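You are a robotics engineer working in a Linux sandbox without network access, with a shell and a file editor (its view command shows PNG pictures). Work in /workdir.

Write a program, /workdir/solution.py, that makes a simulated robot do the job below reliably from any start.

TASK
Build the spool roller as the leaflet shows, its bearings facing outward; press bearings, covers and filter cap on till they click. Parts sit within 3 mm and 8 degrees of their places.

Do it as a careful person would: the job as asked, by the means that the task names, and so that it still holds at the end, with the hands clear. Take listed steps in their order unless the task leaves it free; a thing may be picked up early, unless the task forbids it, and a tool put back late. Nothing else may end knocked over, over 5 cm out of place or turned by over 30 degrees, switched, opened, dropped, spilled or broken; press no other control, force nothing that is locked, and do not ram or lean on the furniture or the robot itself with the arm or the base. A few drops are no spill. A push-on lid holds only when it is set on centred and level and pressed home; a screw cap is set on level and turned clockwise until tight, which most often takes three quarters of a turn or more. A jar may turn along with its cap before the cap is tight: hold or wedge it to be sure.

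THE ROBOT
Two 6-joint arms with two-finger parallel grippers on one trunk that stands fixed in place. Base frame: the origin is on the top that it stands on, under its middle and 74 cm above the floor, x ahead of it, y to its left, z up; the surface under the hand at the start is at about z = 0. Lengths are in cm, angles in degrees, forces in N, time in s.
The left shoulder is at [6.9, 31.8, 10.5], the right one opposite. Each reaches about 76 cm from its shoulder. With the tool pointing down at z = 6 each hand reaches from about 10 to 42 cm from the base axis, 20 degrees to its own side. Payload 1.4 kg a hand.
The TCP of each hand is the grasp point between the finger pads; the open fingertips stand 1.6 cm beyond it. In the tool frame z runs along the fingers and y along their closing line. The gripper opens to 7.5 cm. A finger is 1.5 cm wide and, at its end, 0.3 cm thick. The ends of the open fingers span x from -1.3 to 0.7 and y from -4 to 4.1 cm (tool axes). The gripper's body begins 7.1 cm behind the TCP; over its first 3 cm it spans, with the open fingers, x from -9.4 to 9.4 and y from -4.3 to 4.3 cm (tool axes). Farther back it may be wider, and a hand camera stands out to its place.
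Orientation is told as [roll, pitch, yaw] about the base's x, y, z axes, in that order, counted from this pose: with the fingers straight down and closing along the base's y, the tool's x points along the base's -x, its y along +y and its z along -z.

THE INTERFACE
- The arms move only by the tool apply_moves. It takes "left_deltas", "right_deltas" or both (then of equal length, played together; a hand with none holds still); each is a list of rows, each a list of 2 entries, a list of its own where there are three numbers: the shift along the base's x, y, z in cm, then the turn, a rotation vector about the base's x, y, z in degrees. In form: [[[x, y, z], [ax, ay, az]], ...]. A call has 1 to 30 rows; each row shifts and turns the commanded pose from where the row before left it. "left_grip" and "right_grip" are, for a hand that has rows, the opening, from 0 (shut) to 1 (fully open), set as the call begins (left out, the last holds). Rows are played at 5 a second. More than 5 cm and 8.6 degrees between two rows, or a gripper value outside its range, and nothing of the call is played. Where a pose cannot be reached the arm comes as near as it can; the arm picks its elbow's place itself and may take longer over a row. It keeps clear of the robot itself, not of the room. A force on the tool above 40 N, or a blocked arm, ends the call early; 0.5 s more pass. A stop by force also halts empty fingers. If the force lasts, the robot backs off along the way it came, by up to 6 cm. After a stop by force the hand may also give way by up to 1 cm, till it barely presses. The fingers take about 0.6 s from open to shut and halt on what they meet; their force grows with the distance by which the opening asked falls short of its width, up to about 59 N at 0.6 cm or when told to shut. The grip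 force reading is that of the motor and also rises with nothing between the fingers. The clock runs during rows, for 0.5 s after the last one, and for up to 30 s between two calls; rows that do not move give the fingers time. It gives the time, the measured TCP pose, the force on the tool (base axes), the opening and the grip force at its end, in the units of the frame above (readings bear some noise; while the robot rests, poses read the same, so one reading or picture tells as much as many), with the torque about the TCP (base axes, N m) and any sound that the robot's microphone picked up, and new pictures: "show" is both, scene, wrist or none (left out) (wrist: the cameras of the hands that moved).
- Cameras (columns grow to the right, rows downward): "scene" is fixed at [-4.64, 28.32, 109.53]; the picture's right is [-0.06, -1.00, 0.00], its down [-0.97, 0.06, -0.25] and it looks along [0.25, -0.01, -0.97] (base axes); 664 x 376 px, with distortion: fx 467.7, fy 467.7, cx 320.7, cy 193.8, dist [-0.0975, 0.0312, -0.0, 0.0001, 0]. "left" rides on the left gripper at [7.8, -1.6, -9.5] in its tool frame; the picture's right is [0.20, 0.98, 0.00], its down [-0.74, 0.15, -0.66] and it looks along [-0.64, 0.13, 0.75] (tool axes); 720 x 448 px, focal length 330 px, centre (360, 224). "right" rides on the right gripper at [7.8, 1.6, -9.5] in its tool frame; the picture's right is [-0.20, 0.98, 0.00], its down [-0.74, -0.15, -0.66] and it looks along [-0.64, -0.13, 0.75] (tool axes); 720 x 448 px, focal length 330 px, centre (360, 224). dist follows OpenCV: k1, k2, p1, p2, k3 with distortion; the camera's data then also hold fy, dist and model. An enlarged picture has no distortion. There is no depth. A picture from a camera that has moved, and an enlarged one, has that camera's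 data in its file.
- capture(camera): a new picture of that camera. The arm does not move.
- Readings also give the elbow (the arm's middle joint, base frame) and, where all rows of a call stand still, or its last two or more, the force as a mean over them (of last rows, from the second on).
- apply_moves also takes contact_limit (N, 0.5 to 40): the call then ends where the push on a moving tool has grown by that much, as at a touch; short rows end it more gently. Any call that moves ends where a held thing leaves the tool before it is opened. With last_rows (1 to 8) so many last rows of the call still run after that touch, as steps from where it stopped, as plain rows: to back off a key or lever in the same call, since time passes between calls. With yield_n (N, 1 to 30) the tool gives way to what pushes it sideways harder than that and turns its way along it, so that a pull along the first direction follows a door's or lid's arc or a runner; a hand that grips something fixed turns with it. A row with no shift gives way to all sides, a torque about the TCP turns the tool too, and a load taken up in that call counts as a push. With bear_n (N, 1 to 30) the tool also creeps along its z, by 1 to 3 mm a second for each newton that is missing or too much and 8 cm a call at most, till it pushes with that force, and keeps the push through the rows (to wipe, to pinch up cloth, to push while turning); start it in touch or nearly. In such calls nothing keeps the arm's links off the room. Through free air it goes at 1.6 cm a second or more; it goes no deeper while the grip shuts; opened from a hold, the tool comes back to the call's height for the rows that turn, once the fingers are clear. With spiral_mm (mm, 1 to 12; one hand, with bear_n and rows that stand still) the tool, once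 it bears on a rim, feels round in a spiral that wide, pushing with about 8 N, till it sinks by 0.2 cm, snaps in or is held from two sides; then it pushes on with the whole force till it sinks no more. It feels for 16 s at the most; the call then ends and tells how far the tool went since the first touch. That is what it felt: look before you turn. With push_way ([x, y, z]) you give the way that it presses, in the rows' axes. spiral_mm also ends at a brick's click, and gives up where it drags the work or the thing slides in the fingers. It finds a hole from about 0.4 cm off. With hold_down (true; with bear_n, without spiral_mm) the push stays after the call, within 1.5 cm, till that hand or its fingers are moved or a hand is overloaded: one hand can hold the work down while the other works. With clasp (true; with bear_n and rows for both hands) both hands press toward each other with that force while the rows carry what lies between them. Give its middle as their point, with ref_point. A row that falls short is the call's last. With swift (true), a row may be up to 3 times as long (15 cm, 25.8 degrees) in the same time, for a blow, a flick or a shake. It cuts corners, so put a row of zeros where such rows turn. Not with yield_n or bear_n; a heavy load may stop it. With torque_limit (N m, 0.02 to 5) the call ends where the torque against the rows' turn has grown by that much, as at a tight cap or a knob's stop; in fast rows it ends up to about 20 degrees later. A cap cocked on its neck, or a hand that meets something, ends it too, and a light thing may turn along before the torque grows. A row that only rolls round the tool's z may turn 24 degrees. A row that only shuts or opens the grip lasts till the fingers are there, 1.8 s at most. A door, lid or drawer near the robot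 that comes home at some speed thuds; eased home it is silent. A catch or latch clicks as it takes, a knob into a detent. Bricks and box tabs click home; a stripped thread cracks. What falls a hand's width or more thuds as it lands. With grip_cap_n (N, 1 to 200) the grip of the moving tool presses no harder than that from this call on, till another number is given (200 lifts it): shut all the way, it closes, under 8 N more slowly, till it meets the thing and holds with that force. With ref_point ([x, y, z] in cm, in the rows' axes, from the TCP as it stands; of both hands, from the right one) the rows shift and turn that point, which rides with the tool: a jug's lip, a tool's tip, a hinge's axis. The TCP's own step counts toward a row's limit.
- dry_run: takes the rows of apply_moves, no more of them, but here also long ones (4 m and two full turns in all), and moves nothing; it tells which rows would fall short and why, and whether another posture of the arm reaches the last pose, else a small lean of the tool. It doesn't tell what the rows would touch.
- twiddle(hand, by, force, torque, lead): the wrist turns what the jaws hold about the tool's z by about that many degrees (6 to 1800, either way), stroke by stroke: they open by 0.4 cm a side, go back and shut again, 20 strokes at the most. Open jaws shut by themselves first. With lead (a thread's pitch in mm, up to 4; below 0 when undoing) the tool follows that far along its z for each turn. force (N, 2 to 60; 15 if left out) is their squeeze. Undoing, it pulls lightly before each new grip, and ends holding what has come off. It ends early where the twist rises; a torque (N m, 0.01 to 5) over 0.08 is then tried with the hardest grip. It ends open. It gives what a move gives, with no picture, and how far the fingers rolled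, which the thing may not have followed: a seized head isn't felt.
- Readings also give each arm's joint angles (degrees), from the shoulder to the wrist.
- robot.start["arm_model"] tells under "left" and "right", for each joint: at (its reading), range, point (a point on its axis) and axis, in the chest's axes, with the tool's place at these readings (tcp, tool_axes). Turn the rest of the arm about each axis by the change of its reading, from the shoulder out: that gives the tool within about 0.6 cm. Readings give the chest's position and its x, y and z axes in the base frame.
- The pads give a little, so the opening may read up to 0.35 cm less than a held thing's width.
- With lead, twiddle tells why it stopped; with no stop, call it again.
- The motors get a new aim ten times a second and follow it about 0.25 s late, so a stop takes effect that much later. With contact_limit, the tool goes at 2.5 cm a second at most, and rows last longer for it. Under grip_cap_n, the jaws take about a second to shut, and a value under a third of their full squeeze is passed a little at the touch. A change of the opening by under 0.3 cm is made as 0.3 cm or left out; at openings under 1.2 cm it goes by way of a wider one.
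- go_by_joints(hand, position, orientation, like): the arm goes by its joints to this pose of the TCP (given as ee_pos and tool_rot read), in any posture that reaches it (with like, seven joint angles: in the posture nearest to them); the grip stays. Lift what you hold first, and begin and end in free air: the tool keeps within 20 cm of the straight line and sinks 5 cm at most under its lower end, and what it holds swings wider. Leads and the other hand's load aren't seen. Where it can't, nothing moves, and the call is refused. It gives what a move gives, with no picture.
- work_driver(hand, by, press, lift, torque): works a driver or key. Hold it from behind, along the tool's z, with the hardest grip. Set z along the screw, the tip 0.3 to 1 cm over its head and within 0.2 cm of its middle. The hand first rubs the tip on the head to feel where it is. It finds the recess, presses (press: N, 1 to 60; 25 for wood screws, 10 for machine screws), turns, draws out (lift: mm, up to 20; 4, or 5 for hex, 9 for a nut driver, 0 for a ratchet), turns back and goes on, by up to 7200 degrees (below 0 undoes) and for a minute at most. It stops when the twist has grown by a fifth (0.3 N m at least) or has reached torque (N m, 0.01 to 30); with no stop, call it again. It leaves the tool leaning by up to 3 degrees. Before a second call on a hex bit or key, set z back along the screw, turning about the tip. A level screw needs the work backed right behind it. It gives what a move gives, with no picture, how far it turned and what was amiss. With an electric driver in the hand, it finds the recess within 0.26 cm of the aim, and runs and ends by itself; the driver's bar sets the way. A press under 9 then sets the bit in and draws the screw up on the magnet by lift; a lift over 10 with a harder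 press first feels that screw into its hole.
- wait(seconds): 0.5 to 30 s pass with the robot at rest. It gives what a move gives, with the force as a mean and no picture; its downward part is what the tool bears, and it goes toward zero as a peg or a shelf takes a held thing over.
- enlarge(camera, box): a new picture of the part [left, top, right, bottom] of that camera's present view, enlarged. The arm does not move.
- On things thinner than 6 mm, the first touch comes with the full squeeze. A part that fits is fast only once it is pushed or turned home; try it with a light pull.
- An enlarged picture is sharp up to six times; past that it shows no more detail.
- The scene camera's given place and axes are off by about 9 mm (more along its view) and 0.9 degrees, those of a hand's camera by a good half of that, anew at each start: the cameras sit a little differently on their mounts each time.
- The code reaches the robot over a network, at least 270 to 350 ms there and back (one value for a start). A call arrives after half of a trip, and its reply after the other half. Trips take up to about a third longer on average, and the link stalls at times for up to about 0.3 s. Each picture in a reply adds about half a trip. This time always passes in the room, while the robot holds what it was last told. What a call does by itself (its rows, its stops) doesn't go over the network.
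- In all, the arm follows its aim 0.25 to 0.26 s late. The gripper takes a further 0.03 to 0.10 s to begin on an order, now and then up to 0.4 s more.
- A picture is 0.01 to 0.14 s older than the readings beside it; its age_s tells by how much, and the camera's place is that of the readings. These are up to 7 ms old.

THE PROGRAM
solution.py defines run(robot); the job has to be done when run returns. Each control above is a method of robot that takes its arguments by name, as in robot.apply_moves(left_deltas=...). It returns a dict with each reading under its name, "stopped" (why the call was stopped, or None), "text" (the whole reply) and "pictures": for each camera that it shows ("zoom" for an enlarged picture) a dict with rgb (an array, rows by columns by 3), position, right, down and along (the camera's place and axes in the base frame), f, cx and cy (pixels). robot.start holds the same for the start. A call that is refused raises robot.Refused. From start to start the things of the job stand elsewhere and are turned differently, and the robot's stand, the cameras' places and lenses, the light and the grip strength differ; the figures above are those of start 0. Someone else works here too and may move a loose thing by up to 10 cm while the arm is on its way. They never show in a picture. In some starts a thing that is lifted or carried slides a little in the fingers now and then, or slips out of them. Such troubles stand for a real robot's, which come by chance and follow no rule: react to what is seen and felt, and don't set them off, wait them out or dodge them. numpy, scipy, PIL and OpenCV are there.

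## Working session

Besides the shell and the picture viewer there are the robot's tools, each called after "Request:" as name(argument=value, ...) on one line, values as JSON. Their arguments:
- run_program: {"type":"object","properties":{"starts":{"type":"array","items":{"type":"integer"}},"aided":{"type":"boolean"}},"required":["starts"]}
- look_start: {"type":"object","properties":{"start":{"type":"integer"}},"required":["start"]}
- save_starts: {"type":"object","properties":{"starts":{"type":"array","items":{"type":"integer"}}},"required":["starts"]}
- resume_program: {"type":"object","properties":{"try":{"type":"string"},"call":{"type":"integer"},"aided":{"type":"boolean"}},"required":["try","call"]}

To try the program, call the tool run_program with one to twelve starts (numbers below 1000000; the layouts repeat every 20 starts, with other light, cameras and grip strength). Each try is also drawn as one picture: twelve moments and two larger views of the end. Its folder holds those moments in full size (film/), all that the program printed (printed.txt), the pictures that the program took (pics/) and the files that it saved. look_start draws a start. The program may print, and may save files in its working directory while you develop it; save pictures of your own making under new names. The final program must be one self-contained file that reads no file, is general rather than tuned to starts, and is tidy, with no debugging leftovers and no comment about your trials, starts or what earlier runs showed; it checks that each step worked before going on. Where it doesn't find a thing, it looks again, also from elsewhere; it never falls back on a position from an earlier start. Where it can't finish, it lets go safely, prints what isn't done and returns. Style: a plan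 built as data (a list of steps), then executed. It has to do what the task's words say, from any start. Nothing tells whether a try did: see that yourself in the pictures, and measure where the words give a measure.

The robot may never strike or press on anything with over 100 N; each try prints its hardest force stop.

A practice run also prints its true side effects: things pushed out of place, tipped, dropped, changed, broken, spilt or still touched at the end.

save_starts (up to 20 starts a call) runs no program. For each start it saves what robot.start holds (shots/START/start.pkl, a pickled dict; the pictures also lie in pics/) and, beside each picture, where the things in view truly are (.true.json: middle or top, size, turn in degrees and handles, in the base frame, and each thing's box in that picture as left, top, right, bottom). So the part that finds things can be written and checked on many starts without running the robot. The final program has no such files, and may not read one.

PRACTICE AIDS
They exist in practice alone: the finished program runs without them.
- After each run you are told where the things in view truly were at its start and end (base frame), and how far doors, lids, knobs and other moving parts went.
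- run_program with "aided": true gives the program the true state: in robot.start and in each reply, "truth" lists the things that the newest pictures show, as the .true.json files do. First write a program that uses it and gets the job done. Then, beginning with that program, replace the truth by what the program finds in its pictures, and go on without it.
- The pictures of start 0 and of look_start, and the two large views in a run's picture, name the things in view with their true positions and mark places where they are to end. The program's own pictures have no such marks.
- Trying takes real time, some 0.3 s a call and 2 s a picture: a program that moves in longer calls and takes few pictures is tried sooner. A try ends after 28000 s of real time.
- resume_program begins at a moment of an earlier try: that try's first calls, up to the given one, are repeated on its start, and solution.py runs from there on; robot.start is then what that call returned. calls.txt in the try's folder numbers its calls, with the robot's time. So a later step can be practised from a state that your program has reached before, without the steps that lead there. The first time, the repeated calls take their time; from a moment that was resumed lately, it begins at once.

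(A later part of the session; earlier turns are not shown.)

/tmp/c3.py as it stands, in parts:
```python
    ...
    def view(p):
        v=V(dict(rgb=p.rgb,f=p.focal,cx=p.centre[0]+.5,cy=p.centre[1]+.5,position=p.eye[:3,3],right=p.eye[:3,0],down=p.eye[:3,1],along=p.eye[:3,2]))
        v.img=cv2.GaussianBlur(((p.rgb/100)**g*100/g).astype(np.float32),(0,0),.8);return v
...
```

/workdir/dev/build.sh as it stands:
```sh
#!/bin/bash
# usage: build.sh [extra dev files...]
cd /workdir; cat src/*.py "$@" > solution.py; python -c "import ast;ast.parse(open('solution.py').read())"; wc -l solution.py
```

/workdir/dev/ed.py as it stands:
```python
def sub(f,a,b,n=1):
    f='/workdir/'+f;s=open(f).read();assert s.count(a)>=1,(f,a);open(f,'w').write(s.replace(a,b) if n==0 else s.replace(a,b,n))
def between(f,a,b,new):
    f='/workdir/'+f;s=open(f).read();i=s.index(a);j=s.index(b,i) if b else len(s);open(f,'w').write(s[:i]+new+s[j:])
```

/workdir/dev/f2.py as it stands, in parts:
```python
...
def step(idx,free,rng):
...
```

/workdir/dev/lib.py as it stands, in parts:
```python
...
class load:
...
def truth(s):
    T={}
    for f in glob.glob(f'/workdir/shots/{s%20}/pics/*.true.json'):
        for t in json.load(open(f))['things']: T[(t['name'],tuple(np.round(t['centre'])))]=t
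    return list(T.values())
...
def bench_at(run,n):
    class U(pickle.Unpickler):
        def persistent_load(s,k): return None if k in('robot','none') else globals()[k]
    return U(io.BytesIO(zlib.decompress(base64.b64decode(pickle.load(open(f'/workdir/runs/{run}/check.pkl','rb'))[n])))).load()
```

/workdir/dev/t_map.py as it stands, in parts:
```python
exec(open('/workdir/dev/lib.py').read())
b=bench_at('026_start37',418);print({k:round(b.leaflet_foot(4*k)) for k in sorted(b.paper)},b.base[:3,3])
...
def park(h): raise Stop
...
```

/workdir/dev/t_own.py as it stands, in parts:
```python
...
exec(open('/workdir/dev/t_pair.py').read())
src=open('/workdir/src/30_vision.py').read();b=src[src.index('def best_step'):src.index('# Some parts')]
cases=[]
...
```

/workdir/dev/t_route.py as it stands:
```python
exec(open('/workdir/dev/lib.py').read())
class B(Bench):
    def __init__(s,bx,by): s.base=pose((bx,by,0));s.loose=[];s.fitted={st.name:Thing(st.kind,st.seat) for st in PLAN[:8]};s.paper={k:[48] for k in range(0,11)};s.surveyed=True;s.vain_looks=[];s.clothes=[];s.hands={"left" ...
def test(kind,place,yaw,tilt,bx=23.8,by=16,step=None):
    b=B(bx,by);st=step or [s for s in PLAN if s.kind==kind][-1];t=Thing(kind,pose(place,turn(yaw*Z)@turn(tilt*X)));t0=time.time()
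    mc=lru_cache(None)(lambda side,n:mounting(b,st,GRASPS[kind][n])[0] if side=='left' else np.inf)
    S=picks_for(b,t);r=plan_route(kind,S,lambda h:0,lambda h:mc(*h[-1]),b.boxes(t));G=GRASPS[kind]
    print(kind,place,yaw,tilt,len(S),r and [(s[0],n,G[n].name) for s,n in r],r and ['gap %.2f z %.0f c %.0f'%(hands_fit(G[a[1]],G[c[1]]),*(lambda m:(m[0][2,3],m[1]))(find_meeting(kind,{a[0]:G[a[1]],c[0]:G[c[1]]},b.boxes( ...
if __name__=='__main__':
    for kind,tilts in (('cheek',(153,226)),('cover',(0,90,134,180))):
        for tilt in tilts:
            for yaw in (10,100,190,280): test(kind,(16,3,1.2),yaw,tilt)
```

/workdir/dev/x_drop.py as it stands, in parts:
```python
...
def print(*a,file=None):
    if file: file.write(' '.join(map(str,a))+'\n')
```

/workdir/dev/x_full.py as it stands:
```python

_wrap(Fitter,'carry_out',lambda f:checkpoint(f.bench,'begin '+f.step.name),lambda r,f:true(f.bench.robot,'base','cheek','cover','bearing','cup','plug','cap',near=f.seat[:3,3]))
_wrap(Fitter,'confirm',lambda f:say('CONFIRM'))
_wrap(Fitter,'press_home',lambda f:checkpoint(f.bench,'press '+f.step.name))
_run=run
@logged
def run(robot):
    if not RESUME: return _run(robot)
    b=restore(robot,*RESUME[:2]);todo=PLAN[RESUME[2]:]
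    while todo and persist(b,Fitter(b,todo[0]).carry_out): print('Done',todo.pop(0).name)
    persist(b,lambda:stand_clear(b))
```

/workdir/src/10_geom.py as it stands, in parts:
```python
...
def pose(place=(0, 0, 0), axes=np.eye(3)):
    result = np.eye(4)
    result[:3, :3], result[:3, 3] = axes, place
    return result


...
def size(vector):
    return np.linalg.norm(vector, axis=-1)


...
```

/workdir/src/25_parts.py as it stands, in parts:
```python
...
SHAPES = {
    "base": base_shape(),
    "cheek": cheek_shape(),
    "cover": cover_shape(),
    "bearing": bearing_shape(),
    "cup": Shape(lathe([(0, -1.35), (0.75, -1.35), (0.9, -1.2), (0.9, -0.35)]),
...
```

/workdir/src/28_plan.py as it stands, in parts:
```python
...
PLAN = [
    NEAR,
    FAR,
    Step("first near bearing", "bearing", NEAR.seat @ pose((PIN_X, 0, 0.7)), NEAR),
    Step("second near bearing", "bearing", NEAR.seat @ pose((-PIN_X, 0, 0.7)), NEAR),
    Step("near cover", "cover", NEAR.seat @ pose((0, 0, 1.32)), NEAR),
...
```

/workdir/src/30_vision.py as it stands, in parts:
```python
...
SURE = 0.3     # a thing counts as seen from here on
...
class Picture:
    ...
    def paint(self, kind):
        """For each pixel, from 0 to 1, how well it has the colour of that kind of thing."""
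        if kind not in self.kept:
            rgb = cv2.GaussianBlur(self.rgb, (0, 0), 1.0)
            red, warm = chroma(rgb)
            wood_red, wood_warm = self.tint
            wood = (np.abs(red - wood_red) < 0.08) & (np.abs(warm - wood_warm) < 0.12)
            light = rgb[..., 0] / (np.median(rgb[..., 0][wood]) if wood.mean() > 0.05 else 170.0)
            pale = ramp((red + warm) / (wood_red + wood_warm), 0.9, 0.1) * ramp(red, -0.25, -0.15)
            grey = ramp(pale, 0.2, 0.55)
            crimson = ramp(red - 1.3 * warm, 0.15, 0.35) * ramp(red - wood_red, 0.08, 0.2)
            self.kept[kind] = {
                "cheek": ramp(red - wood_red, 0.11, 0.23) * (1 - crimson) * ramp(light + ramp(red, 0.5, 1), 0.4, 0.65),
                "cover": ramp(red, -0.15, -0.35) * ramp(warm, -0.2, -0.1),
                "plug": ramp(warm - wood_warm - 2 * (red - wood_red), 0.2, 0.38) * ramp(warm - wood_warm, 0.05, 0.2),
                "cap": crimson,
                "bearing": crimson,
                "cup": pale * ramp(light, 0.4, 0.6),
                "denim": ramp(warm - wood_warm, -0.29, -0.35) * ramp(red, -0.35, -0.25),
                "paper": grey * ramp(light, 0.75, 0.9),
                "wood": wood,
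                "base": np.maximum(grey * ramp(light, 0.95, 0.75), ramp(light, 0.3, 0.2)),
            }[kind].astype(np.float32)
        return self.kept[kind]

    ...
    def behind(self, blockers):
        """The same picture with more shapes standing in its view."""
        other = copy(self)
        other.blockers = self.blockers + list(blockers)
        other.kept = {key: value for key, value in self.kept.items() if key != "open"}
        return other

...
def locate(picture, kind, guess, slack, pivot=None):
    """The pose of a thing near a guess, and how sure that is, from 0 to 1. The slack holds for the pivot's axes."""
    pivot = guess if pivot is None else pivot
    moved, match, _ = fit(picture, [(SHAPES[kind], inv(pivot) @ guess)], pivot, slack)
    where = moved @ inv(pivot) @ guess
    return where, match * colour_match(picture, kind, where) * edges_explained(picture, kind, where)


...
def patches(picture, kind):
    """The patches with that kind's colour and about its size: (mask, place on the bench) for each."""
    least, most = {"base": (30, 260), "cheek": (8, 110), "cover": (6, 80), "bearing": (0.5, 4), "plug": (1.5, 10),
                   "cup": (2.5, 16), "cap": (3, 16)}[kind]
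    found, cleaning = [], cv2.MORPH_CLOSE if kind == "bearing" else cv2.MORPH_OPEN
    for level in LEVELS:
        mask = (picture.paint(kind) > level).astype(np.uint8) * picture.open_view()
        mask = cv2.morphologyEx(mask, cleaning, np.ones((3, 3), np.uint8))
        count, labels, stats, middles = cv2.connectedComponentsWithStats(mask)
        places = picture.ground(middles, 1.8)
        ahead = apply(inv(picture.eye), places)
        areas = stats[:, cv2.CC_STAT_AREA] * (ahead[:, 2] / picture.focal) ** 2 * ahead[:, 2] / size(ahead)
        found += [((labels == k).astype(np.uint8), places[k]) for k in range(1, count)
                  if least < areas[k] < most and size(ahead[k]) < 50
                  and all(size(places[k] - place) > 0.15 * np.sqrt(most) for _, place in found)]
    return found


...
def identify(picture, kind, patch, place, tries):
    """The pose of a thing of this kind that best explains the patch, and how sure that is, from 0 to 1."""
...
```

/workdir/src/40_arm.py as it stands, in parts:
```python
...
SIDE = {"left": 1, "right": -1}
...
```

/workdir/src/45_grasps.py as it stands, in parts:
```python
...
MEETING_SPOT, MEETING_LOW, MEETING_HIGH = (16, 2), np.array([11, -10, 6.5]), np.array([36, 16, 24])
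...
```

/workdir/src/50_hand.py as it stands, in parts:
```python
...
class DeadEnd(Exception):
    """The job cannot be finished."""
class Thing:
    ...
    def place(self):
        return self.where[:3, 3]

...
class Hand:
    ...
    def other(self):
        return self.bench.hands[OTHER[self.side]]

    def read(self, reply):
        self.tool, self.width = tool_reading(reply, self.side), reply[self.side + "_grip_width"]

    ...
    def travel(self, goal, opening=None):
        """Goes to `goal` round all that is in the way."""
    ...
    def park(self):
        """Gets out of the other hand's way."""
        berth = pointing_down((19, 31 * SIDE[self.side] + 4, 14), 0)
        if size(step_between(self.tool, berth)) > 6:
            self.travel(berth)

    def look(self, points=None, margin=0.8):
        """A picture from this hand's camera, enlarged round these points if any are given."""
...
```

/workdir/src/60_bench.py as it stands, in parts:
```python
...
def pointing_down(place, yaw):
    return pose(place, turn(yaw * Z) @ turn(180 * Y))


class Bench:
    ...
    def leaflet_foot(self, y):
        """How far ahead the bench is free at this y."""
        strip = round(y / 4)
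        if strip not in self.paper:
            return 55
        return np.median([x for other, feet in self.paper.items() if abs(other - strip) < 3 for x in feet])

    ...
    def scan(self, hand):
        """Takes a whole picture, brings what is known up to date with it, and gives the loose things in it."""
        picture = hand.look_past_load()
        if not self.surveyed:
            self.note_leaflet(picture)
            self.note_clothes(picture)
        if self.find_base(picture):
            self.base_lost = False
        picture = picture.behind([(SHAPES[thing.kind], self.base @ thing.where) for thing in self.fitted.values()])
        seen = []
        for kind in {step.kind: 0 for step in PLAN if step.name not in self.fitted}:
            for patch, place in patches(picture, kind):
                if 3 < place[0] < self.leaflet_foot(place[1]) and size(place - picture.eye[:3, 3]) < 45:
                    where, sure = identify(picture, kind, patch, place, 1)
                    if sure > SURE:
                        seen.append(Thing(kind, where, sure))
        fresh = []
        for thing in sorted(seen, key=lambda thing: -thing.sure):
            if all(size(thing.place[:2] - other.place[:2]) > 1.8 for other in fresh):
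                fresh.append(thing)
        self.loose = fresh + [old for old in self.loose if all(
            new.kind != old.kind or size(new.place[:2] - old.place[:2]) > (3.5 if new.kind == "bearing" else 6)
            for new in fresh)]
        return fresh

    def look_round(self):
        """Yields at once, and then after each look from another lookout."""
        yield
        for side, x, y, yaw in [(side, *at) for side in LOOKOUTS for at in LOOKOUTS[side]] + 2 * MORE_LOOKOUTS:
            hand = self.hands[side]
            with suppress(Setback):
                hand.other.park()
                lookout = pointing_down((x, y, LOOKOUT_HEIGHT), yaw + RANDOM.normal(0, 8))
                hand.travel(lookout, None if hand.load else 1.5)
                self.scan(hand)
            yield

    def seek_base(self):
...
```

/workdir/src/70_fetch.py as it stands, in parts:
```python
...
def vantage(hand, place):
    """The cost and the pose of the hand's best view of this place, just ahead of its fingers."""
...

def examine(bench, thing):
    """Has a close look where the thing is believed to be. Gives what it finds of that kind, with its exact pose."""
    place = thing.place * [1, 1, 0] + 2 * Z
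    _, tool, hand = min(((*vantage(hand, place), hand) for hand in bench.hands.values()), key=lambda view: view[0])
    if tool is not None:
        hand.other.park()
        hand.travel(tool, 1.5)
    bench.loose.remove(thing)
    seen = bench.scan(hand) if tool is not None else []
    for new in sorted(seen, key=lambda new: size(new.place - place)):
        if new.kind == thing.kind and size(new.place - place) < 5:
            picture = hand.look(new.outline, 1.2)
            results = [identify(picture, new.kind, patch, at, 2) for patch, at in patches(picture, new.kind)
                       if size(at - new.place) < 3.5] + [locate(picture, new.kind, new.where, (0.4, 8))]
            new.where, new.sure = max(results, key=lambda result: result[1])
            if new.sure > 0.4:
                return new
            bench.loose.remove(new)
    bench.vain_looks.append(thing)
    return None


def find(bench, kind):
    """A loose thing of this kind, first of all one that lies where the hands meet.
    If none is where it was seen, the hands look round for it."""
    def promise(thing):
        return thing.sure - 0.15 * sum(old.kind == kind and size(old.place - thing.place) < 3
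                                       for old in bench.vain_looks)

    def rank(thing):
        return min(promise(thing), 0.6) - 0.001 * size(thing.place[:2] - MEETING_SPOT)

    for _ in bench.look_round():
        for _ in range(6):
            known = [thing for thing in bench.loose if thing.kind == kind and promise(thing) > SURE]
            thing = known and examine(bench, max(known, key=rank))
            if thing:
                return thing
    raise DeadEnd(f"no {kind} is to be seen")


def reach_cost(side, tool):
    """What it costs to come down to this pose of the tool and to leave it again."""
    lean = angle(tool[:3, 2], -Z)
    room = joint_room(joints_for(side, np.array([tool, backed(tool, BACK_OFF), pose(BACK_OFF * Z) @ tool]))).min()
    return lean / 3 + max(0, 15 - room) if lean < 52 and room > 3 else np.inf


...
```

```bash
cd /workdir; cat > /tmp/e.py <<'E'
exec(open('dev/ed.py').read())
sub('src/50_hand.py','pointing_down((19, 31 * SIDE','pointing_down((24, 31 * SIDE')
between('src/60_bench.py','''        picture = picture.behind([(SHAPES[thing.kind], self.base @ thing.where) for thing in self.fitted.values()])
''','''            for patch, place in patches(picture, kind):
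                if 3 <''','''        return self.note_things(picture, {step.kind: 0 for step in PLAN if step.name not in self.fitted})

    def peer(self, hand):
        """A bearing on its edge shows little of its seal, so each small grey patch gets an enlarged look."""
        picture = hand.look()
        return [thing for _, place in patches(picture, "steel") if self.is_at_hand(picture, place)
                for thing in self.note_things(hand.look([place], 2.5), ["bearing"])]

    def is_at_hand(self, picture, place):
        return 3 < place[0] < self.leaflet_foot(place[1]) and size(place - picture.eye[:3, 3]) < 45

    def note_things(self, picture, kinds):
        picture = picture.behind([(SHAPES[thing.kind], self.base @ thing.where) for thing in self.fitted.values()])
        seen = []
        for kind in kinds:
''')
sub('src/60_bench.py','''                if 3 < place[0] < self.leaflet_foot(place[1]) and size(place - picture.eye[:3, 3]) < 45:
''','''                if self.is_at_hand(picture, place):
''')
sub('src/30_vision.py','''                "wood": wood,
''','''                "wood": wood,
                "steel": grey,
''')
sub('src/30_vision.py','''"cup": (2.5, 16), "cap": (3, 16)}''','''"cup": (2.5, 16), "cap": (3, 16), "steel": (0.5, 5)}''')
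sub('src/30_vision.py','''"bearing": (0.5, 4)''','''"bearing": (0.3, 4)''')
E
python3 /tmp/e.py; cat > /tmp/t.py <<'E'
exec(open('/workdir/dev/lib.py').read())
P=load('026_start34');b=bench_at('026_start34',902)
for n in (364,370,376,377,381,382,383,389):
    p=P[n];c=[at for m,at in patches(p,'steel') if b.is_at_hand(p,at)];print(n,len(c),[a.round() for a in c if size(a[:2]-[36.7,27.1])<3])
E
python3 /tmp/t.py
```

```text
364 9 [array([37., 27.,  2.])]
370 10 [array([36., 27.,  2.])]
376 6 [array([36., 28.,  2.])]
377 10 [array([37., 27.,  2.])]
381 12 [array([36., 28.,  2.])]
382 10 [array([36., 27.,  2.])]
383 8 [array([36., 27.,  2.])]
389 6 [array([36., 28.,  2.])]
```

```bash
cd /workdir; cat > /tmp/e.py <<'E'
exec(open('dev/ed.py').read())
between('src/70_fetch.py','def examine(','def reach_cost','''def examine(bench, thing):
    """Has a close look where the thing is believed to be. Gives what it finds of that kind, with its exact pose."""
    def nearby(things):
        return [new for new in things if new.kind == thing.kind and size(new.place - place) < 5]

    place, seen = thing.place * [1, 1, 0] + 2 * Z, []
    _, tool, hand = min(((*vantage(hand, place), hand) for hand in bench.hands.values()), key=lambda view: view[0])
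    if tool is not None:
        hand.other.park()
        hand.travel(tool, 1.5)
    bench.loose.remove(thing)
    if tool is not None:
        seen = nearby(bench.scan(hand)) or nearby(bench.peer(hand) if thing.kind == "bearing" else [])
    for new in sorted(seen, key=lambda new: size(new.place - place)):
        picture = hand.look(new.outline, 1.2)
        results = [identify(picture, new.kind, patch, at, 2) for patch, at in patches(picture, new.kind)
                   if size(at - new.place) < 3.5] + [locate(picture, new.kind, new.where, (0.4, 8))]
        new.where, new.sure = max(results, key=lambda result: result[1])
        if new.sure > 0.4:
            return new
        bench.loose.remove(new)
    bench.vain_looks.append(thing)
    return None


def find(bench, kind):
    """A loose thing of this kind, first of all one that lies where the hands meet.
    If none is where it was seen, the hands look round for it."""
    def promise(thing):
        return thing.sure - 0.15 * sum(old.kind == kind and size(old.place - thing.place) < 3
                                       for old in bench.vain_looks)

    def rank(thing):
        return min(promise(thing), 0.6) - 0.001 * size(thing.place[:2] - MEETING_SPOT)

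    def known():
        return [thing for thing in bench.loose if thing.kind == kind and promise(thing) > SURE]

    for hand in bench.look_round():
        if hand and kind == "bearing" and not known():
            bench.peer(hand)
        for _ in range(6):
            thing = known() and examine(bench, max(known(), key=rank))
            if thing:
                return thing
    raise DeadEnd(f"no {kind} is to be seen")


''')
between('src/60_bench.py','''        return [thing for _, place in patches(picture, "steel")''','    def is_at_hand','''        seen = [thing for _, place in patches(picture, "steel") if self.is_at_hand(picture, place)
                for thing in self.note_things(hand.look([place], 2.5), ["bearing"])]
        return [thing for thing in seen if thing in self.loose]

''')
sub('src/60_bench.py','''"""Yields at once, and then after each look from another lookout."""
        yield
''','''"""Yields at once, and then the hand after each look from another lookout."""
        yield None
''')
sub('src/60_bench.py','''                self.scan(hand)
            yield
''','''                self.scan(hand)
            yield hand
''')
E
python3 /tmp/e.py; grep -n "def apply" -A4 src/10_geom.py; cat > /tmp/t.py <<'E'
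exec(open('/workdir/dev/t_route.py').read().split('if __name__')[0])
for s in range(20):
    T=truth(s);Bs=[t for t in T if t['name']=='roller base'][0]['centre']
    for t in T:
        k=t['name'].split()[-1]
        if k in('cap','cup','plug') and t['centre'][0]<26 and 25<t['centre'][1]<50: print(s,end=' ');test(k,tuple(t['centre']),t.get('yaw',0) or 0,t.get('tilt',0) or 0,*Bs[:2])
E
python3 /tmp/t.py 2>&1 | cut -c1-110
```

```text
40:def apply(a, points):
41-    return np.asarray(points, float) @ a[:3, :3].T + a[:3, 3]
42-
43-
44-def size(vector):
Traceback (most recent call last):
  File "/tmp/t.py", line 3, in <module>
    T=truth(s);Bs=[t for t in T if t['name']=='roller base'][0]['centre']
                  ~~~~~~~~~~~~~~~~~~~~~~~~~~~~~~~~~~~~~~~~~~^^^
IndexError: list index out of range
```

```bash
cd /workdir; sed -i "s/Bs=\[t for t in T if t\['name'\]=='roller base'\]\[0\]\['centre'\]/Bs=([t['centre'] for t in T if t['name']=='roller base']+[(28.8,21)])[0]/" /tmp/t.py; python3 /tmp/t.py 2>&1 | cut -c1-110
```

```text
1 cap (23.0, 43.2, 2.0) -39.0 0 20 [('l', 0, 'mount')] [] 0s
3 plug (21.6, 46.2, 2.1) 171.0 0 22 [('l', 6, 'mount')] [] 0s
6 plug (24.0, 41.9, 2.1) 1.0 0 22 [('l', 0, 'mount')] [] 0s
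7 plug (18.7, 44.3, 1.0) 88.0 90 3 [('l', 79, 'side'), ('r', 48, 'bottom'), ('l', 1, 'mount')] ['gap 0.47 z 6 
9 cap (20.0, 47.5, 1.7) 169.0 25 18 [('l', 2, 'mount')] [] 2s
10 cap (19.9, 44.4, 1.7) -179.0 23 23 [('l', 3, 'mount')] [] 0s
13 plug (21.1, 48.5, 2.1) -76.0 0 21 [('l', 5, 'mount')] [] 0s
13 cap (19.7, 43.8, 1.7) 52.0 21 19 [('l', 2, 'mount')] [] 0s
16 cup (18.2, 42.1, 1.4) -97.0 90 2 None None 1s
19 plug (22.9, 43.5, 2.1) -144.0 0 20 [('l', 8, 'mount')] [] 0s
```

```bash
cd /workdir; rm -rf runs/019* runs/020* runs/023*; dev/build.sh dev/x_log.py dev/x_full.py; python3 -m pyflakes solution.py 2>/dev/null | head; df -h . | tail -1
```

```text
2025 solution.py
/dev/vda        252G  6.0G   76G   8% /
```

Request:
run_program(starts=[56,47,52,41,48,59,51,54], aided=true)

```text
start 56: the program ran to its end; ended at 1434 s after 1026 calls; force stops 0; side effects: none; picture: runs/027_start56/film.png
truly, at the start (base frame, cm): roller cheek middle [26.6, 47.3, 2.6], turned -94.0 degrees; roller cheek middle [37.7, 48.4, 2.6], turned 84.0 degrees; filter cup middle [18.2, 42.1, 1.4], turned -97.0 degrees; felt plug middle [31.9, 53.3, 2.1], turned -102.0 degrees; skate bearing middle [24.3, 9.0, 2.0], turned -90.0 degrees; skate bearing middle [24.3, 3.3, 2.0], turned -90.0 degrees; bearing cover middle [35.4, -8.7, 1.5], turned -113.0 degrees; skate bearing middle [24.3, -2.4, 2.0], turned -90.0 degrees; skate bearing middle [24.3, -8.1, 2.0], turned -90.0 degrees; bearing cover middle [39.8, 8.5, 1.5], turned -71.0 degrees; filter cap middle [16.7, 57.0, 1.2], turned 156.0 degrees; blue shorts middle [43.9, -27.2, 3.2], its own corners (two of the hem, then the upper outer ends) [[39.9, -32.0, 0.1], [50.9, -30.1, 0.1], [52.6, -32.3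, 2.6], [39.6, -36.3, 0.5]], the middle of its top edge [52.4, -28.0, 4.5], 19% lying open; cheek board middle [31.7, 50.9, 0.8], turned -94.0 degrees; yellow t-shirt middle [42.9, 77.6, 3.5], its own corners (two of the hem, then the upper outer ends) [[36.9, 75.2, 0.1], [42.0, 79.9, 0.1], [53.5, 76.5, 0.1], [45.4, 73.7, 0.1]], the middle of its top edge [44.5, 75.5, 7.7], 17% lying open; bearing board middle [30.8, 0.5, 1.0], turned -90.0 degrees; roller base middle [28.8, 26.0, 2.3], turned -90.0 degrees
truly, at the end (base frame, cm): roller cheek middle [25.4, 28.8, 3.4], turned -89.0 degrees; roller cheek middle [31.7, 29.0, 3.4], turned 91.0 degrees; filter cup middle [18.2, 42.1, 1.4], turned -97.0 degrees; felt plug middle [31.9, 53.3, 2.1], turned -102.0 degrees; skate bearing middle [31.9, 24.5, 4.2], turned -90.0 degrees; skate bearing middle [25.4, 24.3, 4.2], turned 124.0 degrees; bearing cover middle [24.3, 28.8, 4.1], turned 91.0 degrees; skate bearing middle [25.2, 33.3, 4.2], turned -91.0 degrees; skate bearing middle [24.0, 38.0, 1.1], turned -170.0 degrees; bearing cover middle [39.8, 8.5, 1.5], turned -71.0 degrees; filter cap middle [16.7, 57.0, 1.2], turned 156.0 degrees; roller base middle [28.6, 26.1, 2.3], turned -89.0 degrees; cheek board middle [31.7, 50.9, 0.8], turned -94.0 degrees; blue shorts middle [43.9, -27.2, 3.2], its own corners (two of the hem, then the upper outer ends) [[39.9, -32.0, 0.1], [50.9, -30.1, 0.1], [52.6, -32.3, 2.6], [39.6, -36.3, 0.5]], the middle of its top edge [52.4, -28.0, 4.5], 19% lying open; bearing board middle [30.8, 0.5, 1.0], turned -90.0 degrees; roller leaflet middle [56.2, 30.4, 13.3], turned -93.0 degrees
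Done: near cheek
Done: far cheek
Done: first near bearing
Done: second near bearing
Done: near cover
Done: first far bearing
Setback: the base is not where it was
Setback: the base is not where it was
Setback: the base is not where it was
Setback: the base is not where it was
Setback: the base is not where it was
Giving up: no bearing is to be seen
Not done: second far bearing, far cover, filter cup, felt plug, filter cap

start 47: the program ran to its end; ended at 1057 s after 596 calls; force stops 0; side effects: none; picture: runs/027_start47/film.png
truly, at the start (base frame, cm): roller cheek middle [26.5, 38.0, 2.6], turned -89.0 degrees; roller cheek middle [38.6, 40.4, 2.6], turned -152.0 degrees; filter cup middle [35.8, 57.4, 1.4], turned -179.0 degrees; felt plug middle [18.7, 44.3, 1.0], turned 88.0 degrees; skate bearing middle [24.3, -1.0, 2.0], turned -90.0 degrees; skate bearing middle [24.3, -6.7, 2.0], turned -90.0 degrees; bearing cover middle [37.3, -0.5, 1.5], turned 135.0 degrees; skate bearing middle [24.3, -12.4, 2.0], turned -90.0 degrees; skate bearing middle [24.3, -18.1, 2.0], turned -90.0 degrees; bearing cover middle [41.5, -15.5, 1.3], turned 111.0 degrees; filter cap middle [30.0, 52.9, 2.0], turned 101.0 degrees; blue shorts middle [43.9, -37.2, 3.2], its own corners (two of the hem, then the upper outer ends) [[39.9, -42.0, 0.1], [50.9, -40.1, 0.1], [52.6, -42.3, 2.6], [39.6, -46.3, 0.5]], the middle of its top edge [52.4, -38.0, 4.5], 19% lying open; yellow t-shirt middle [42.9, 67.6, 3.5], its own corners (two of the hem, then the upper outer ends) [[36.9, 65.2, 0.1], [42.0, 69.9, 0.1], [53.5, 66.5, 0.1], [45.4, 63.7, 0.1]], the middle of its top edge [44.5, 65.5, 7.7], 17% lying open; bearing board middle [30.8, -9.5, 1.0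], turned -90.0 degrees; cheek board middle [31.1, 42.1, 0.8], turned -89.0 degrees
truly, at the end (base frame, cm): roller cheek middle [25.6, 18.7, 3.4], turned -90.0 degrees; roller cheek middle [32.0, 18.8, 3.4], turned 90.0 degrees; filter cup middle [35.8, 57.4, 1.4], turned -179.0 degrees; skate bearing middle [25.6, 14.2, 4.2], turned -96.0 degrees; skate bearing middle [25.5, 23.2, 4.2], turned 95.0 degrees; bearing cover middle [24.5, 18.7, 4.1], turned 90.0 degrees; skate bearing middle [32.0, 14.3, 4.2], turned -84.0 degrees; skate bearing middle [20.9, 4.6, 0.4], turned 148.0 degrees; bearing cover middle [41.6, -15.5, 1.3], turned 111.0 degrees; filter cap middle [30.0, 52.9, 2.0], turned 101.0 degrees; cheek board middle [31.1, 42.1, 0.8], turned -89.0 degrees; bearing board middle [30.9, -9.5, 1.0], turned -90.0 degrees; roller base middle [28.8, 16.0, 2.3], turned -90.0 degrees; blue shorts middle [43.9, -37.2, 3.2], its own corners (two of the hem, then the upper outer ends) [[39.9, -42.0, 0.1], [50.9, -40.1, 0.1], [52.6, -42.3, 2.6], [39.6, -46.3, 0.5]], the middle of its top edge [52.4, -38.0, 4.5], 19% lying open; roller leaflet middle [59.4, 24.5, 13.3], turned -92.0 degrees; yellow t-shirt middle [42.9, 67.6, 3.5], its own corners (two of the hem, then the upper outer ends) [[36.9, 65.2, 0.1], [42.0, 69.9, 0.1], [53.5, 66.5, 0.1], [45.4, 63.7, 0.1]], the middle of its top edge [44.5, 65.5, 7.7], 17% lying open
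Done: near cheek
Done: far cheek
Done: first near bearing
Done: second near bearing
Setback: the base is not where it was
Setback: the base is not where it was
Done: near cover
Done: first far bearing
Setback: the base is not where it was
Setback: the base is not where it was
Setback: the base is not where it was
Setback: the base is not where it was
Setback: the base is not where it was
Setback: the base is not where it was
Setback: the base is not where it was
Setback: the base is not where it was
Setback: the base is not where it was
Setback: the left hand finds no way
Setback: the left hand finds no way
Setback: the left hand finds no way
Setback: the left hand finds no way
Setback: the left hand finds no way
Setback: the left hand finds no way
Setback: the left hand finds no way
Setback: the left hand finds no way
Setback: the left hand finds no way
Setback: the left hand finds no way
Setback: the left hand finds no way
Setback: the left hand finds no way
Setback: the left hand finds no way
Setback: the left hand finds no way
Setback: the left hand finds no way
Setback: the bearing slipped out of the left hand
Not done: second far bearing, far cover, filter cup, felt plug, filter cap

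start 52: the program ran to its end; ended at 1141 s after 678 calls; force stops 0; side effects: none; picture: runs/027_start52/film.png
truly, at the start (base frame, cm): roller cheek middle [24.1, 41.1, 2.4], turned -161.0 degrees; roller cheek middle [39.8, 43.6, 2.1], turned 107.0 degrees; filter cup middle [40.0, 54.1, 2.2], turned 59.0 degrees; felt plug middle [24.4, 55.3, 2.1], turned 160.0 degrees; skate bearing middle [24.3, 4.0, 2.0], turned -90.0 degrees; skate bearing middle [24.3, -1.7, 2.0], turned -90.0 degrees; bearing cover middle [29.2, -4.4, 2.1], turned 100.0 degrees; skate bearing middle [24.3, -7.4, 2.0], turned -90.0 degrees; skate bearing middle [24.3, -13.1, 2.0], turned -90.0 degrees; bearing cover middle [41.8, 8.4, 1.3], turned 64.0 degrees; filter cap middle [31.6, 59.9, 1.7], turned -171.0 degrees; blue shorts middle [43.9, -32.2, 3.2], its own corners (two of the hem, then the upper outer ends) [[39.9, -37.0, 0.1], [50.9, -35.1, 0.1], [52.6, -37.3, 2.6], [39.6, -41.3, 0.5]], the middle of its top edge [52.4, -33.0, 4.5], 19% lying open; cheek board middle [30.8, 46.5, 0.8], turned -90.0 degrees; bearing board middle [30.8, -4.5, 1.0], turned -90.0 degrees; yellow t-shirt middle [42.9, 72.6, 3.5], its own corners (two of the hem, then the upper outer ends) [[36.9, 70.2, 0.1], [42.0, 74.9, 0.1], [53.5, 71.5, 0.1], [45.4, 68.7, 0.1]], the middle of its top edge [44.5, 70.5, 7.7], 17% lying open; roller base middle [28.8, 21.0, 2.3], turned -90.0 degrees
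truly, at the end (base frame, cm): roller cheek middle [25.9, 23.9, 3.4], turned -91.0 degrees; roller cheek middle [32.1, 23.7, 3.5], turned 89.0 degrees; filter cup middle [40.0, 54.1, 2.2], turned 59.0 degrees; skate bearing middle [18.1, 16.6, 0.4], turned -24.0 degrees; skate bearing middle [25.7, 19.4, 4.2], turned -91.0 degrees; bearing cover middle [14.8, 7.8, 1.4], turned 104.0 degrees; skate bearing middle [25.9, 28.4, 4.2], turned 91.0 degrees; skate bearing middle [24.3, -13.1, 2.0], turned -90.0 degrees; bearing cover middle [41.9, 8.4, 1.3], turned 64.0 degrees; filter cap middle [31.6, 59.9, 1.7], turned -171.0 degrees; cheek board middle [30.8, 46.5, 0.8], turned -90.0 degrees; roller base middle [29.0, 21.0, 2.3], turned -91.0 degrees; blue shorts middle [43.9, -32.2, 3.2], its own corners (two of the hem, then the upper outer ends) [[39.9, -37.0, 0.1], [50.9, -35.1, 0.1], [52.6, -37.3, 2.6], [39.6, -41.3, 0.5]], the middle of its top edge [52.4, -33.0, 4.5], 19% lying open; bearing board middle [30.8, -4.5, 1.0], turned -90.0 degrees; roller leaflet middle [60.4, 29.4, 13.3], turned -88.0 degrees; yellow t-shirt middle [42.9, 72.6, 3.5], its own corners (two of the hem, then the upper outer ends) [[36.9, 70.2, 0.1], [42.0, 74.9, 0.1], [53.5, 71.5, 0.1], [45.4, 68.7, 0.1]], the middle of its top edge [44.5, 70.5, 7.7], 17% lying open
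Setback: the near cheek does not go in
Done: near cheek
Setback: the far cheek does not go in
Done: far cheek
Setback: the bearing slipped out of the left hand
Done: first near bearing
Done: second near bearing
Setback: the base is not where it was
Setback: the base is not where it was
Setback: the base is not where it was
Setback: the left hand fell short
Setback: the left hand finds no way
Setback: the left hand finds no way
Setback: the left hand finds no way
Setback: the left hand finds no way
Setback: the left hand finds no way
Setback: the left hand finds no way
Setback: the left hand finds no way
Setback: the left hand finds no way
Setback: the left hand finds no way
Setback: the left hand finds no way
Not done: near cover, first far bearing, second far bearing, far cover, filter cup, felt plug, filter cap

start 41: the program ran to its end; ended at 1286 s after 695 calls; force stops 0; side effects: none; picture: runs/027_start41/film.png
truly, at the start (base frame, cm): roller cheek middle [25.0, 34.1, 2.4], turned -154.0 degrees; roller cheek middle [41.5, 35.0, 1.9], turned 18.0 degrees; filter cup middle [32.4, 57.3, 1.4], turned 2.0 degrees; felt plug middle [43.8, 50.9, 1.0], turned 89.0 degrees; skate bearing middle [25.0, -0.9, 2.0], turned -93.0 degrees; skate bearing middle [24.7, -6.6, 2.0], turned -93.0 degrees; bearing cover middle [39.2, -11.3, 1.9], turned -17.0 degrees; skate bearing middle [24.4, -12.3, 2.0], turned -93.0 degrees; skate bearing middle [24.0, -18.0, 2.0], turned -93.0 degrees; bearing cover middle [37.3, -19.9, 1.5], turned 174.0 degrees; filter cap middle [23.0, 43.2, 2.0], turned -39.0 degrees; blue shorts middle [43.9, -37.2, 3.2], its own corners (two of the hem, then the upper outer ends) [[39.9, -42.0, 0.1], [50.9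, -40.1, 0.1], [52.6, -42.3, 2.6], [39.6, -46.3, 0.5]], the middle of its top edge [52.4, -38.0, 4.5], 19% lying open; bearing board middle [31.0, -9.8, 1.0], turned -93.0 degrees; yellow t-shirt middle [42.9, 67.6, 3.5], its own corners (two of the hem, then the upper outer ends) [[36.9, 65.2, 0.1], [42.0, 69.9, 0.1], [53.5, 66.5, 0.1], [45.4, 63.7, 0.1]], the middle of its top edge [44.5, 65.5, 7.7], 17% lying open; cheek board middle [30.9, 41.6, 0.8], turned -91.0 degrees
truly, at the end (base frame, cm): roller cheek middle [25.6, 18.6, 3.4], turned -89.0 degrees; roller cheek middle [31.9, 18.8, 3.4], turned 91.0 degrees; filter cup middle [32.4, 57.3, 1.4], turned 2.0 degrees; bearing cover middle [24.5, 18.6, 4.1], turned -89.0 degrees; skate bearing middle [32.1, 14.3, 4.2], turned -83.0 degrees; skate bearing middle [31.9, 23.3, 4.2], turned 86.0 degrees; bearing cover middle [13.5, 7.9, 1.4], turned 98.0 degrees; cheek board middle [30.9, 41.6, 0.8], turned -91.0 degrees; bearing board middle [31.0, -9.8, 1.0], turned -93.0 degrees; roller base middle [28.8, 15.9, 2.3], turned -89.0 degrees; blue shorts middle [43.9, -37.2, 3.2], its own corners (two of the hem, then the upper outer ends) [[39.9, -42.0, 0.1], [50.9, -40.1, 0.1], [52.6, -42.3, 2.6], [39.6, -46.3, 0.5]], the middle of its top edge [52.4, -38.0, 4.5], 19% lying open; yellow t-shirt middle [42.9, 67.6, 3.5], its own corners (two of the hem, then the upper outer ends) [[36.9, 65.2, 0.1], [42.0, 69.9, 0.1], [53.5, 66.5, 0.1], [45.4, 63.7, 0.1]], the middle of its top edge [44.5, 65.5, 7.7], 17% lying open; roller leaflet middle [59.8, 15.3, 13.3], turned -90.0 degrees
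Done: near cheek
Done: far cheek
Done: first near bearing
Done: second near bearing
Done: near cover
Done: first far bearing
Done: second far bearing
Setback: the base is not where it was
Setback: the base is not where it was
Setback: the base is not where it was
Setback: the base is not where it was
Setback: the base is not where it was
Setback: the base is not where it was
Setback: the base is not where it was
Setback: the base is not where it was
Setback: the base has moved
Setback: the left hand finds no way
Setback: the left hand finds no way
Setback: the left hand finds no way
Setback: the left hand finds no way
Setback: the left hand finds no way
Not done: far cover, filter cup, felt plug, filter cap

start 48: the program ran to its end; ended at 1530 s after 956 calls; force stops 0; side effects: none; picture: runs/027_start48/film.png
truly, at the start (base frame, cm): roller cheek middle [24.9, 45.6, 2.4], turned -79.0 degrees; roller cheek middle [36.0, 50.6, 2.0], turned -128.0 degrees; filter cup middle [33.0, 64.2, 2.2], turned 39.0 degrees; felt plug middle [31.6, 40.4, 2.1], turned -123.0 degrees; skate bearing middle [19.3, 9.0, 2.0], turned -90.0 degrees; skate bearing middle [19.3, 3.3, 2.0], turned -90.0 degrees; bearing cover middle [14.4, 13.4, 1.0], turned 83.0 degrees; skate bearing middle [19.3, -2.4, 2.0], turned -90.0 degrees; skate bearing middle [19.3, -8.1, 2.0], turned -90.0 degrees; bearing cover middle [33.8, -0.2, 2.0], turned -114.0 degrees; filter cap middle [19.5, 60.4, 2.0], turned -90.0 degrees; blue shorts middle [38.9, -27.2, 3.2], its own corners (two of the hem, then the upper outer ends) [[34.9, -32.0, 0.1], [45.9, -30.1, 0.1], [47.6, -32.3, 2.6], [34.6, -36.3, 0.5]], the middle of its top edge [47.4, -28.0, 4.5], 19% lying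 open; roller leaflet middle [54.6, 29.1, 13.3], turned -92.0 degrees; roller base middle [23.8, 26.0, 2.3], turned -90.0 degrees; cheek board middle [25.7, 51.9, 0.8], turned -90.0 degrees; bearing board middle [25.8, 0.5, 1.0], turned -90.0 degrees
truly, at the end (base frame, cm): roller cheek middle [21.5, 41.3, 4.4], turned 163.0 degrees; roller cheek middle [12.3, 6.1, 1.4], turned -86.0 degrees; filter cup middle [33.6, 66.6, 1.4], turned 23.0 degrees; felt plug middle [31.5, 42.9, 1.8], turned -150.0 degrees; bearing cover middle [13.6, 28.5, 0.9], turned -95.0 degrees; skate bearing middle [11.4, 10.6, 0.9], turned -176.0 degrees; skate bearing middle [18.2, 53.7, 1.2], turned 49.0 degrees; bearing cover middle [33.9, -0.3, 2.0], turned -114.0 degrees; filter cap middle [19.5, 60.4, 2.0], turned -90.0 degrees; roller base middle [23.3, 37.7, 2.8], turned -17.0 degrees; blue shorts middle [38.9, -27.2, 3.2], its own corners (two of the hem, then the upper outer ends) [[34.9, -32.0, 0.1], [45.9, -30.1, 0.1], [47.6, -32.3, 2.6], [34.6, -36.3, 0.5]], the middle of its top edge [47.4, -28.0, 4.5], 19% lying open; cheek board middle [25.7, 51.9, 0.8], turned -90.0 degrees; bearing board middle [25.8, 0.4, 1.0], turned -90.0 degrees; roller leaflet middle [54.6, 29.1, 13.3], turned -92.0 degrees
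Done: near cheek
Setback: the cheek slipped out of the left hand
Done: far cheek
Done: first near bearing
Done: second near bearing
Done: near cover
Done: first far bearing
Setback: the bearing slipped out of the left hand
Setback: the bearing could not be gripped as it lay
Setback: the bearing is not where it was
Setback: the bearing could not be gripped as it lay
Setback: the base is not where it was
Giving up: the base is nowhere to be seen
Not done: second far bearing, far cover, filter cup, felt plug, filter cap

start 59: the program ran to its end; ended at 1061 s after 649 calls; force stops 0; side effects: sr bearing3 is still touched; picture: runs/027_start59/film.png
truly, at the start (base frame, cm): roller cheek middle [19.7, 51.3, 1.7], turned -170.0 degrees; roller cheek middle [42.0, 40.8, 1.7], turned 145.0 degrees; filter cup middle [32.4, 52.3, 2.2], turned -23.0 degrees; felt plug middle [22.9, 43.5, 2.1], turned -144.0 degrees; skate bearing middle [24.3, 9.0, 2.0], turned -90.0 degrees; skate bearing middle [24.3, 3.3, 2.0], turned -90.0 degrees; bearing cover middle [41.7, 1.3, 1.2], turned -85.0 degrees; skate bearing middle [24.3, -2.4, 2.0], turned -90.0 degrees; skate bearing middle [24.3, -8.1, 2.0], turned -90.0 degrees; bearing cover middle [28.6, -13.2, 1.1], turned 180.0 degrees; filter cap middle [33.1, 69.3, 1.2], turned 74.0 degrees; blue shorts middle [43.9, -27.2, 3.2], its own corners (two of the hem, then the upper outer ends) [[39.9, -32.0, 0.1], [50.9, -30.1, 0.1], [52.6, -32.3, 2.6], [39.6, -36.3, 0.5]], the middle of its top edge [52.4, -28.0, 4.5], 19% lying open; roller base middle [28.8, 26.0, 2.3], turned -90.0 degrees; roller leaflet middle [60.3, 22.8, 13.3], turned -91.0 degrees; cheek board middle [30.8, 51.5, 0.8],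 turned -90.0 degrees; bearing board middle [30.8, 0.5, 1.0], turned -90.0 degrees
truly, at the end (base frame, cm): roller cheek middle [31.8, 28.8, 3.5], turned 90.0 degrees; roller cheek middle [25.7, 28.8, 3.4], turned -90.0 degrees; filter cup middle [32.4, 52.3, 2.2], turned -23.0 degrees; felt plug middle [22.9, 43.5, 2.1], turned -144.0 degrees; skate bearing middle [24.3, 9.0, 2.0], turned -90.0 degrees; skate bearing middle [25.6, 24.3, 4.2], turned 115.0 degrees; bearing cover middle [41.8, 1.3, 1.2], turned -85.0 degrees; skate bearing middle [24.2, 35.2, 11.9], turned -3.0 degrees; bearing cover middle [24.6, 28.8, 4.1], turned 90.0 degrees; filter cap middle [33.1, 69.3, 1.2], turned 74.0 degrees; roller base middle [28.8, 26.0, 2.3], turned -90.0 degrees; cheek board middle [30.8, 51.5, 0.8], turned -90.0 degrees; blue shorts middle [43.9, -27.2, 3.2], its own corners (two of the hem, then the upper outer ends) [[39.9, -32.0, 0.1], [50.9, -30.1, 0.1], [52.6, -32.3, 2.6], [39.6, -36.3, 0.5]], the middle of its top edge [52.4, -28.0, 4.5], 19% lying open; bearing board middle [30.9, 0.5, 1.0], turned -90.0 degrees; roller leaflet middle [60.3, 22.8, 13.3], turned -91.0 degrees
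Done: near cheek
Done: far cheek
Done: first near bearing
Done: second near bearing
Setback: the right hand does not get to the cover
Setback: the near cover does not go in
Done: near cover
Setback: the base is not where it was
Setback: the base is not where it was
Setback: the base is not where it was
Setback: the base is not where it was
Setback: the base is not where it was
Setback: the base is not where it was
Setback: the left hand finds no way
Setback: the left hand finds no way
Setback: the left hand finds no way
Setback: the left hand finds no way
Setback: the left hand finds no way
Setback: the left hand finds no way
Setback: the left hand finds no way
Setback: the left hand finds no way
Setback: the left hand finds no way
Setback: the left hand finds no way
Setback: the left hand finds no way
Setback: the left hand finds no way
Setback: the left hand finds no way
Setback: the left hand finds no way
Setback: the left hand finds no way
Setback: the left hand finds no way
Setback: the left hand finds no way
Setback: the left hand finds no way
Setback: the left hand finds no way
Setback: the left hand finds no way
Setback: the left hand finds no way
Setback: the left hand finds no way
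Not done: first far bearing, second far bearing, far cover, filter cup, felt plug, filter cap

start 51: the program ran to its end; ended at 1462 s after 752 calls; force stops 0; side effects: none; picture: runs/027_start51/film.png
truly, at the start (base frame, cm): roller cheek middle [22.9, 37.3, 2.2], turned -170.0 degrees; roller cheek middle [41.3, 35.9, 1.7], turned 105.0 degrees; filter cup middle [34.9, 51.9, 2.2], turned -124.0 degrees; felt plug middle [26.6, 45.8, 2.1], turned 30.0 degrees; skate bearing middle [24.3, -1.0, 2.0], turned -90.0 degrees; skate bearing middle [24.3, -6.7, 2.0], turned -90.0 degrees; bearing cover middle [37.5, -4.0, 2.3], turned 176.0 degrees; skate bearing middle [24.3, -12.4, 2.0], turned -90.0 degrees; skate bearing middle [24.3, -18.1, 2.0], turned -90.0 degrees; bearing cover middle [41.6, -14.7, 1.3], turned -114.0 degrees; filter cap middle [24.6, 50.0, 2.0], turned -90.0 degrees; blue shorts middle [43.9, -37.2, 3.2], its own corners (two of the hem, then the upper outer ends) [[39.9, -42.0, 0.1], [50.9, -40.1, 0.1], [52.6, -42.3, 2.6], [39.6, -46.3, 0.5]], the middle of its top edge [52.4, -38.0, 4.5], 19% lying open; bearing board middle [30.8, -9.5, 1.0], turned -90.0 degrees; yellow t-shirt middle [42.9, 67.6, 3.5], its own corners (two of the hem, then the upper outer ends) [[36.9, 65.2, 0.1], [42.0, 69.9, 0.1], [53.5, 66.5, 0.1], [45.4, 63.7, 0.1]], the middle of its top edge [44.5, 65.5, 7.7], 17% lying open; cheek board middle [30.8, 41.5, 0.8], turned -90.0 degrees
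truly, at the end (base frame, cm): roller cheek middle [25.6, 18.5, 3.4], turned -89.0 degrees; roller cheek middle [31.9, 18.6, 3.4], turned 91.0 degrees; filter cup middle [35.1, 53.4, 2.2], turned -127.0 degrees; felt plug middle [26.6, 47.8, 2.1], turned 27.0 degrees; skate bearing middle [25.6, 14.0, 4.2], turned -94.0 degrees; skate bearing middle [25.4, 23.0, 4.2], turned 97.0 degrees; bearing cover middle [24.5, 18.4, 4.1], turned 91.0 degrees; skate bearing middle [31.9, 23.1, 4.2], turned -79.0 degrees; bearing cover middle [25.1, 35.0, 1.5], turned -176.0 degrees; filter cap middle [24.8, 51.9, 2.0], turned -93.0 degrees; cheek board middle [30.5, 43.4, 0.8], turned -93.0 degrees; bearing board middle [30.8, -9.5, 1.0], turned -90.0 degrees; roller base middle [28.8, 15.7, 2.3], turned -89.0 degrees; blue shorts middle [43.9, -37.2, 3.2], its own corners (two of the hem, then the upper outer ends) [[39.9, -42.0, 0.1], [50.9, -40.1, 0.1], [52.6, -42.3, 2.6], [39.6, -46.3, 0.5]], the middle of its top edge [52.4, -38.0, 4.5], 19% lying open; roller leaflet middle [57.9, 22.9, 13.3], turned -88.0 degrees; yellow t-shirt middle [42.9, 67.6, 3.5], its own corners (two of the hem, then the upper outer ends) [[36.9, 65.2, 0.1], [42.0, 69.9, 0.1], [53.5, 66.5, 0.1], [45.4, 63.7, 0.1]], the middle of its top edge [44.5, 65.5, 7.7], 17% lying open
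Done: near cheek
Done: far cheek
Done: first near bearing
Done: second near bearing
Setback: the right hand fell short
Done: near cover
Done: first far bearing
Done: second far bearing
Setback: the base is not where it was
Setback: the base is not where it was
Setback: the base is not where it was
Setback: the cover could not be gripped as it lay
Setback: the cover slipped out of the left hand
Setback: the base is not where it was
Giving up: the base is nowhere to be seen
Not done: far cover, filter cup, felt plug, filter cap

start 54: the program ran to its end; ended at 1351 s after 719 calls; force stops 0; side effects: none; picture: runs/027_start54/film.png
truly, at the start (base frame, cm): roller cheek middle [21.2, 45.6, 1.7], turned -147.0 degrees; roller cheek middle [33.5, 44.8, 2.2], turned -103.0 degrees; filter cup middle [37.4, 57.0, 2.2], turned -101.0 degrees; felt plug middle [30.3, 59.3, 2.1], turned -162.0 degrees; skate bearing middle [24.5, 8.0, 2.0], turned -92.0 degrees; skate bearing middle [24.3, 2.3, 2.0], turned -92.0 degrees; bearing cover middle [35.3, -8.6, 1.5], turned -2.0 degrees; skate bearing middle [24.1, -3.4, 2.0], turned -92.0 degrees; skate bearing middle [23.9, -9.1, 2.0], turned -92.0 degrees; bearing cover middle [39.2, 12.0, 1.4], turned -101.0 degrees; filter cap middle [22.3, 56.5, 2.0], turned -31.0 degrees; blue shorts middle [43.9, -27.2, 3.2], its own corners (two of the hem, then the upper outer ends) [[39.9, -32.0, 0.1], [50.9, -30.1, 0.1], [52.6, -32.3, 2.6], [39.6, -36.3, 0.5]], the middle of its top edge [52.4, -28.0, 4.5], 19% lying open; cheek board middle [32.0, 51.9, 0.8], turned -86.0 degrees; yellow t-shirt middle [42.9, 77.6, 3.5], its own corners (two of the hem, then the upper outer ends) [[36.9, 75.2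, 0.1], [42.0, 79.9, 0.1], [53.5, 76.5, 0.1], [45.4, 73.7, 0.1]], the middle of its top edge [44.5, 75.5, 7.7], 17% lying open; bearing board middle [30.7, -0.7, 1.0], turned -92.0 degrees; roller base middle [28.8, 26.0, 2.3], turned -90.0 degrees
truly, at the end (base frame, cm): roller cheek middle [25.6, 28.8, 3.4], turned -90.0 degrees; roller cheek middle [31.9, 28.8, 3.4], turned 90.0 degrees; felt plug middle [30.3, 59.3, 2.1], turned -162.0 degrees; skate bearing middle [32.0, 24.3, 4.2], turned -91.0 degrees; skate bearing middle [25.5, 24.3, 4.2], turned -91.0 degrees; bearing cover middle [24.5, 28.8, 4.1], turned -90.0 degrees; skate bearing middle [25.5, 33.3, 4.2], turned -137.0 degrees; skate bearing middle [32.0, 33.3, 4.2], turned 88.0 degrees; bearing cover middle [14.2, 8.7, 0.7], turned 101.0 degrees; filter cap middle [22.3, 56.5, 2.0], turned -31.0 degrees; roller base middle [28.7, 26.0, 2.3], turned -90.0 degrees; blue shorts middle [43.9, -27.2, 3.2], its own corners (two of the hem, then the upper outer ends) [[39.9, -32.0, 0.1], [50.9, -30.1, 0.1], [52.6, -32.3, 2.6], [39.6, -36.3, 0.5]], the middle of its top edge [52.4, -28.0, 4.5], 19% lying open; cheek board middle [32.0, 51.9, 0.8], turned -86.0 degrees; bearing board middle [30.7, -0.7, 1.0], turned -92.0 degrees; roller leaflet middle [60.0, 27.8, 13.3], turned -88.0 degrees
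untimeWarning: invalid value encountered in subtract
  cp0 -= tmp
  multiply(a2, b0, out=cp1)
  multiply(a0, b2, out=tmp)
  cp1 -= tmp
  multiply(a0, b1, out=cp2)
  multiply(a1, b0, out=tmp)
  cp2 -= tmp
solution.py:117: RuntimeWarning: overflow encountered in multiply
  volume = (dual[:, 0] * f[:, 0]).sum(1)
  return umr_sum(a, axis, dtype, out, keepdims, initial, where)
solution.py:37: RuntimeWarning: overflow encountered in matmul
  return pose(-a[:3, :3].T @ a[:3, 3], a[:3, :3].T)
solution.py:41: RuntimeWarning: overflow encountered in matmul
  return np.asarray(points, float) @ a[:3, :3].T + a[:3, 3]
solution.py:111: RuntimeWarning: invalid value encountered in multiply
  return self.faces[((eye - self.faces[:, 0]) * self.normals).sum(1) > 1e-4]
  s = (x.conj() * x).real
solution.py:41: RuntimeWarning: invalid value encountered in add
  return np.asarray(points, float) @ a[:3, :3].T + a[:3, 3]
Setback: the base has moved
Setback: the left hand finds no way
Setback: the left hand finds no way
Setback: the left hand finds no way
Not done: far cover, filter cup, felt plug, filter cap
```

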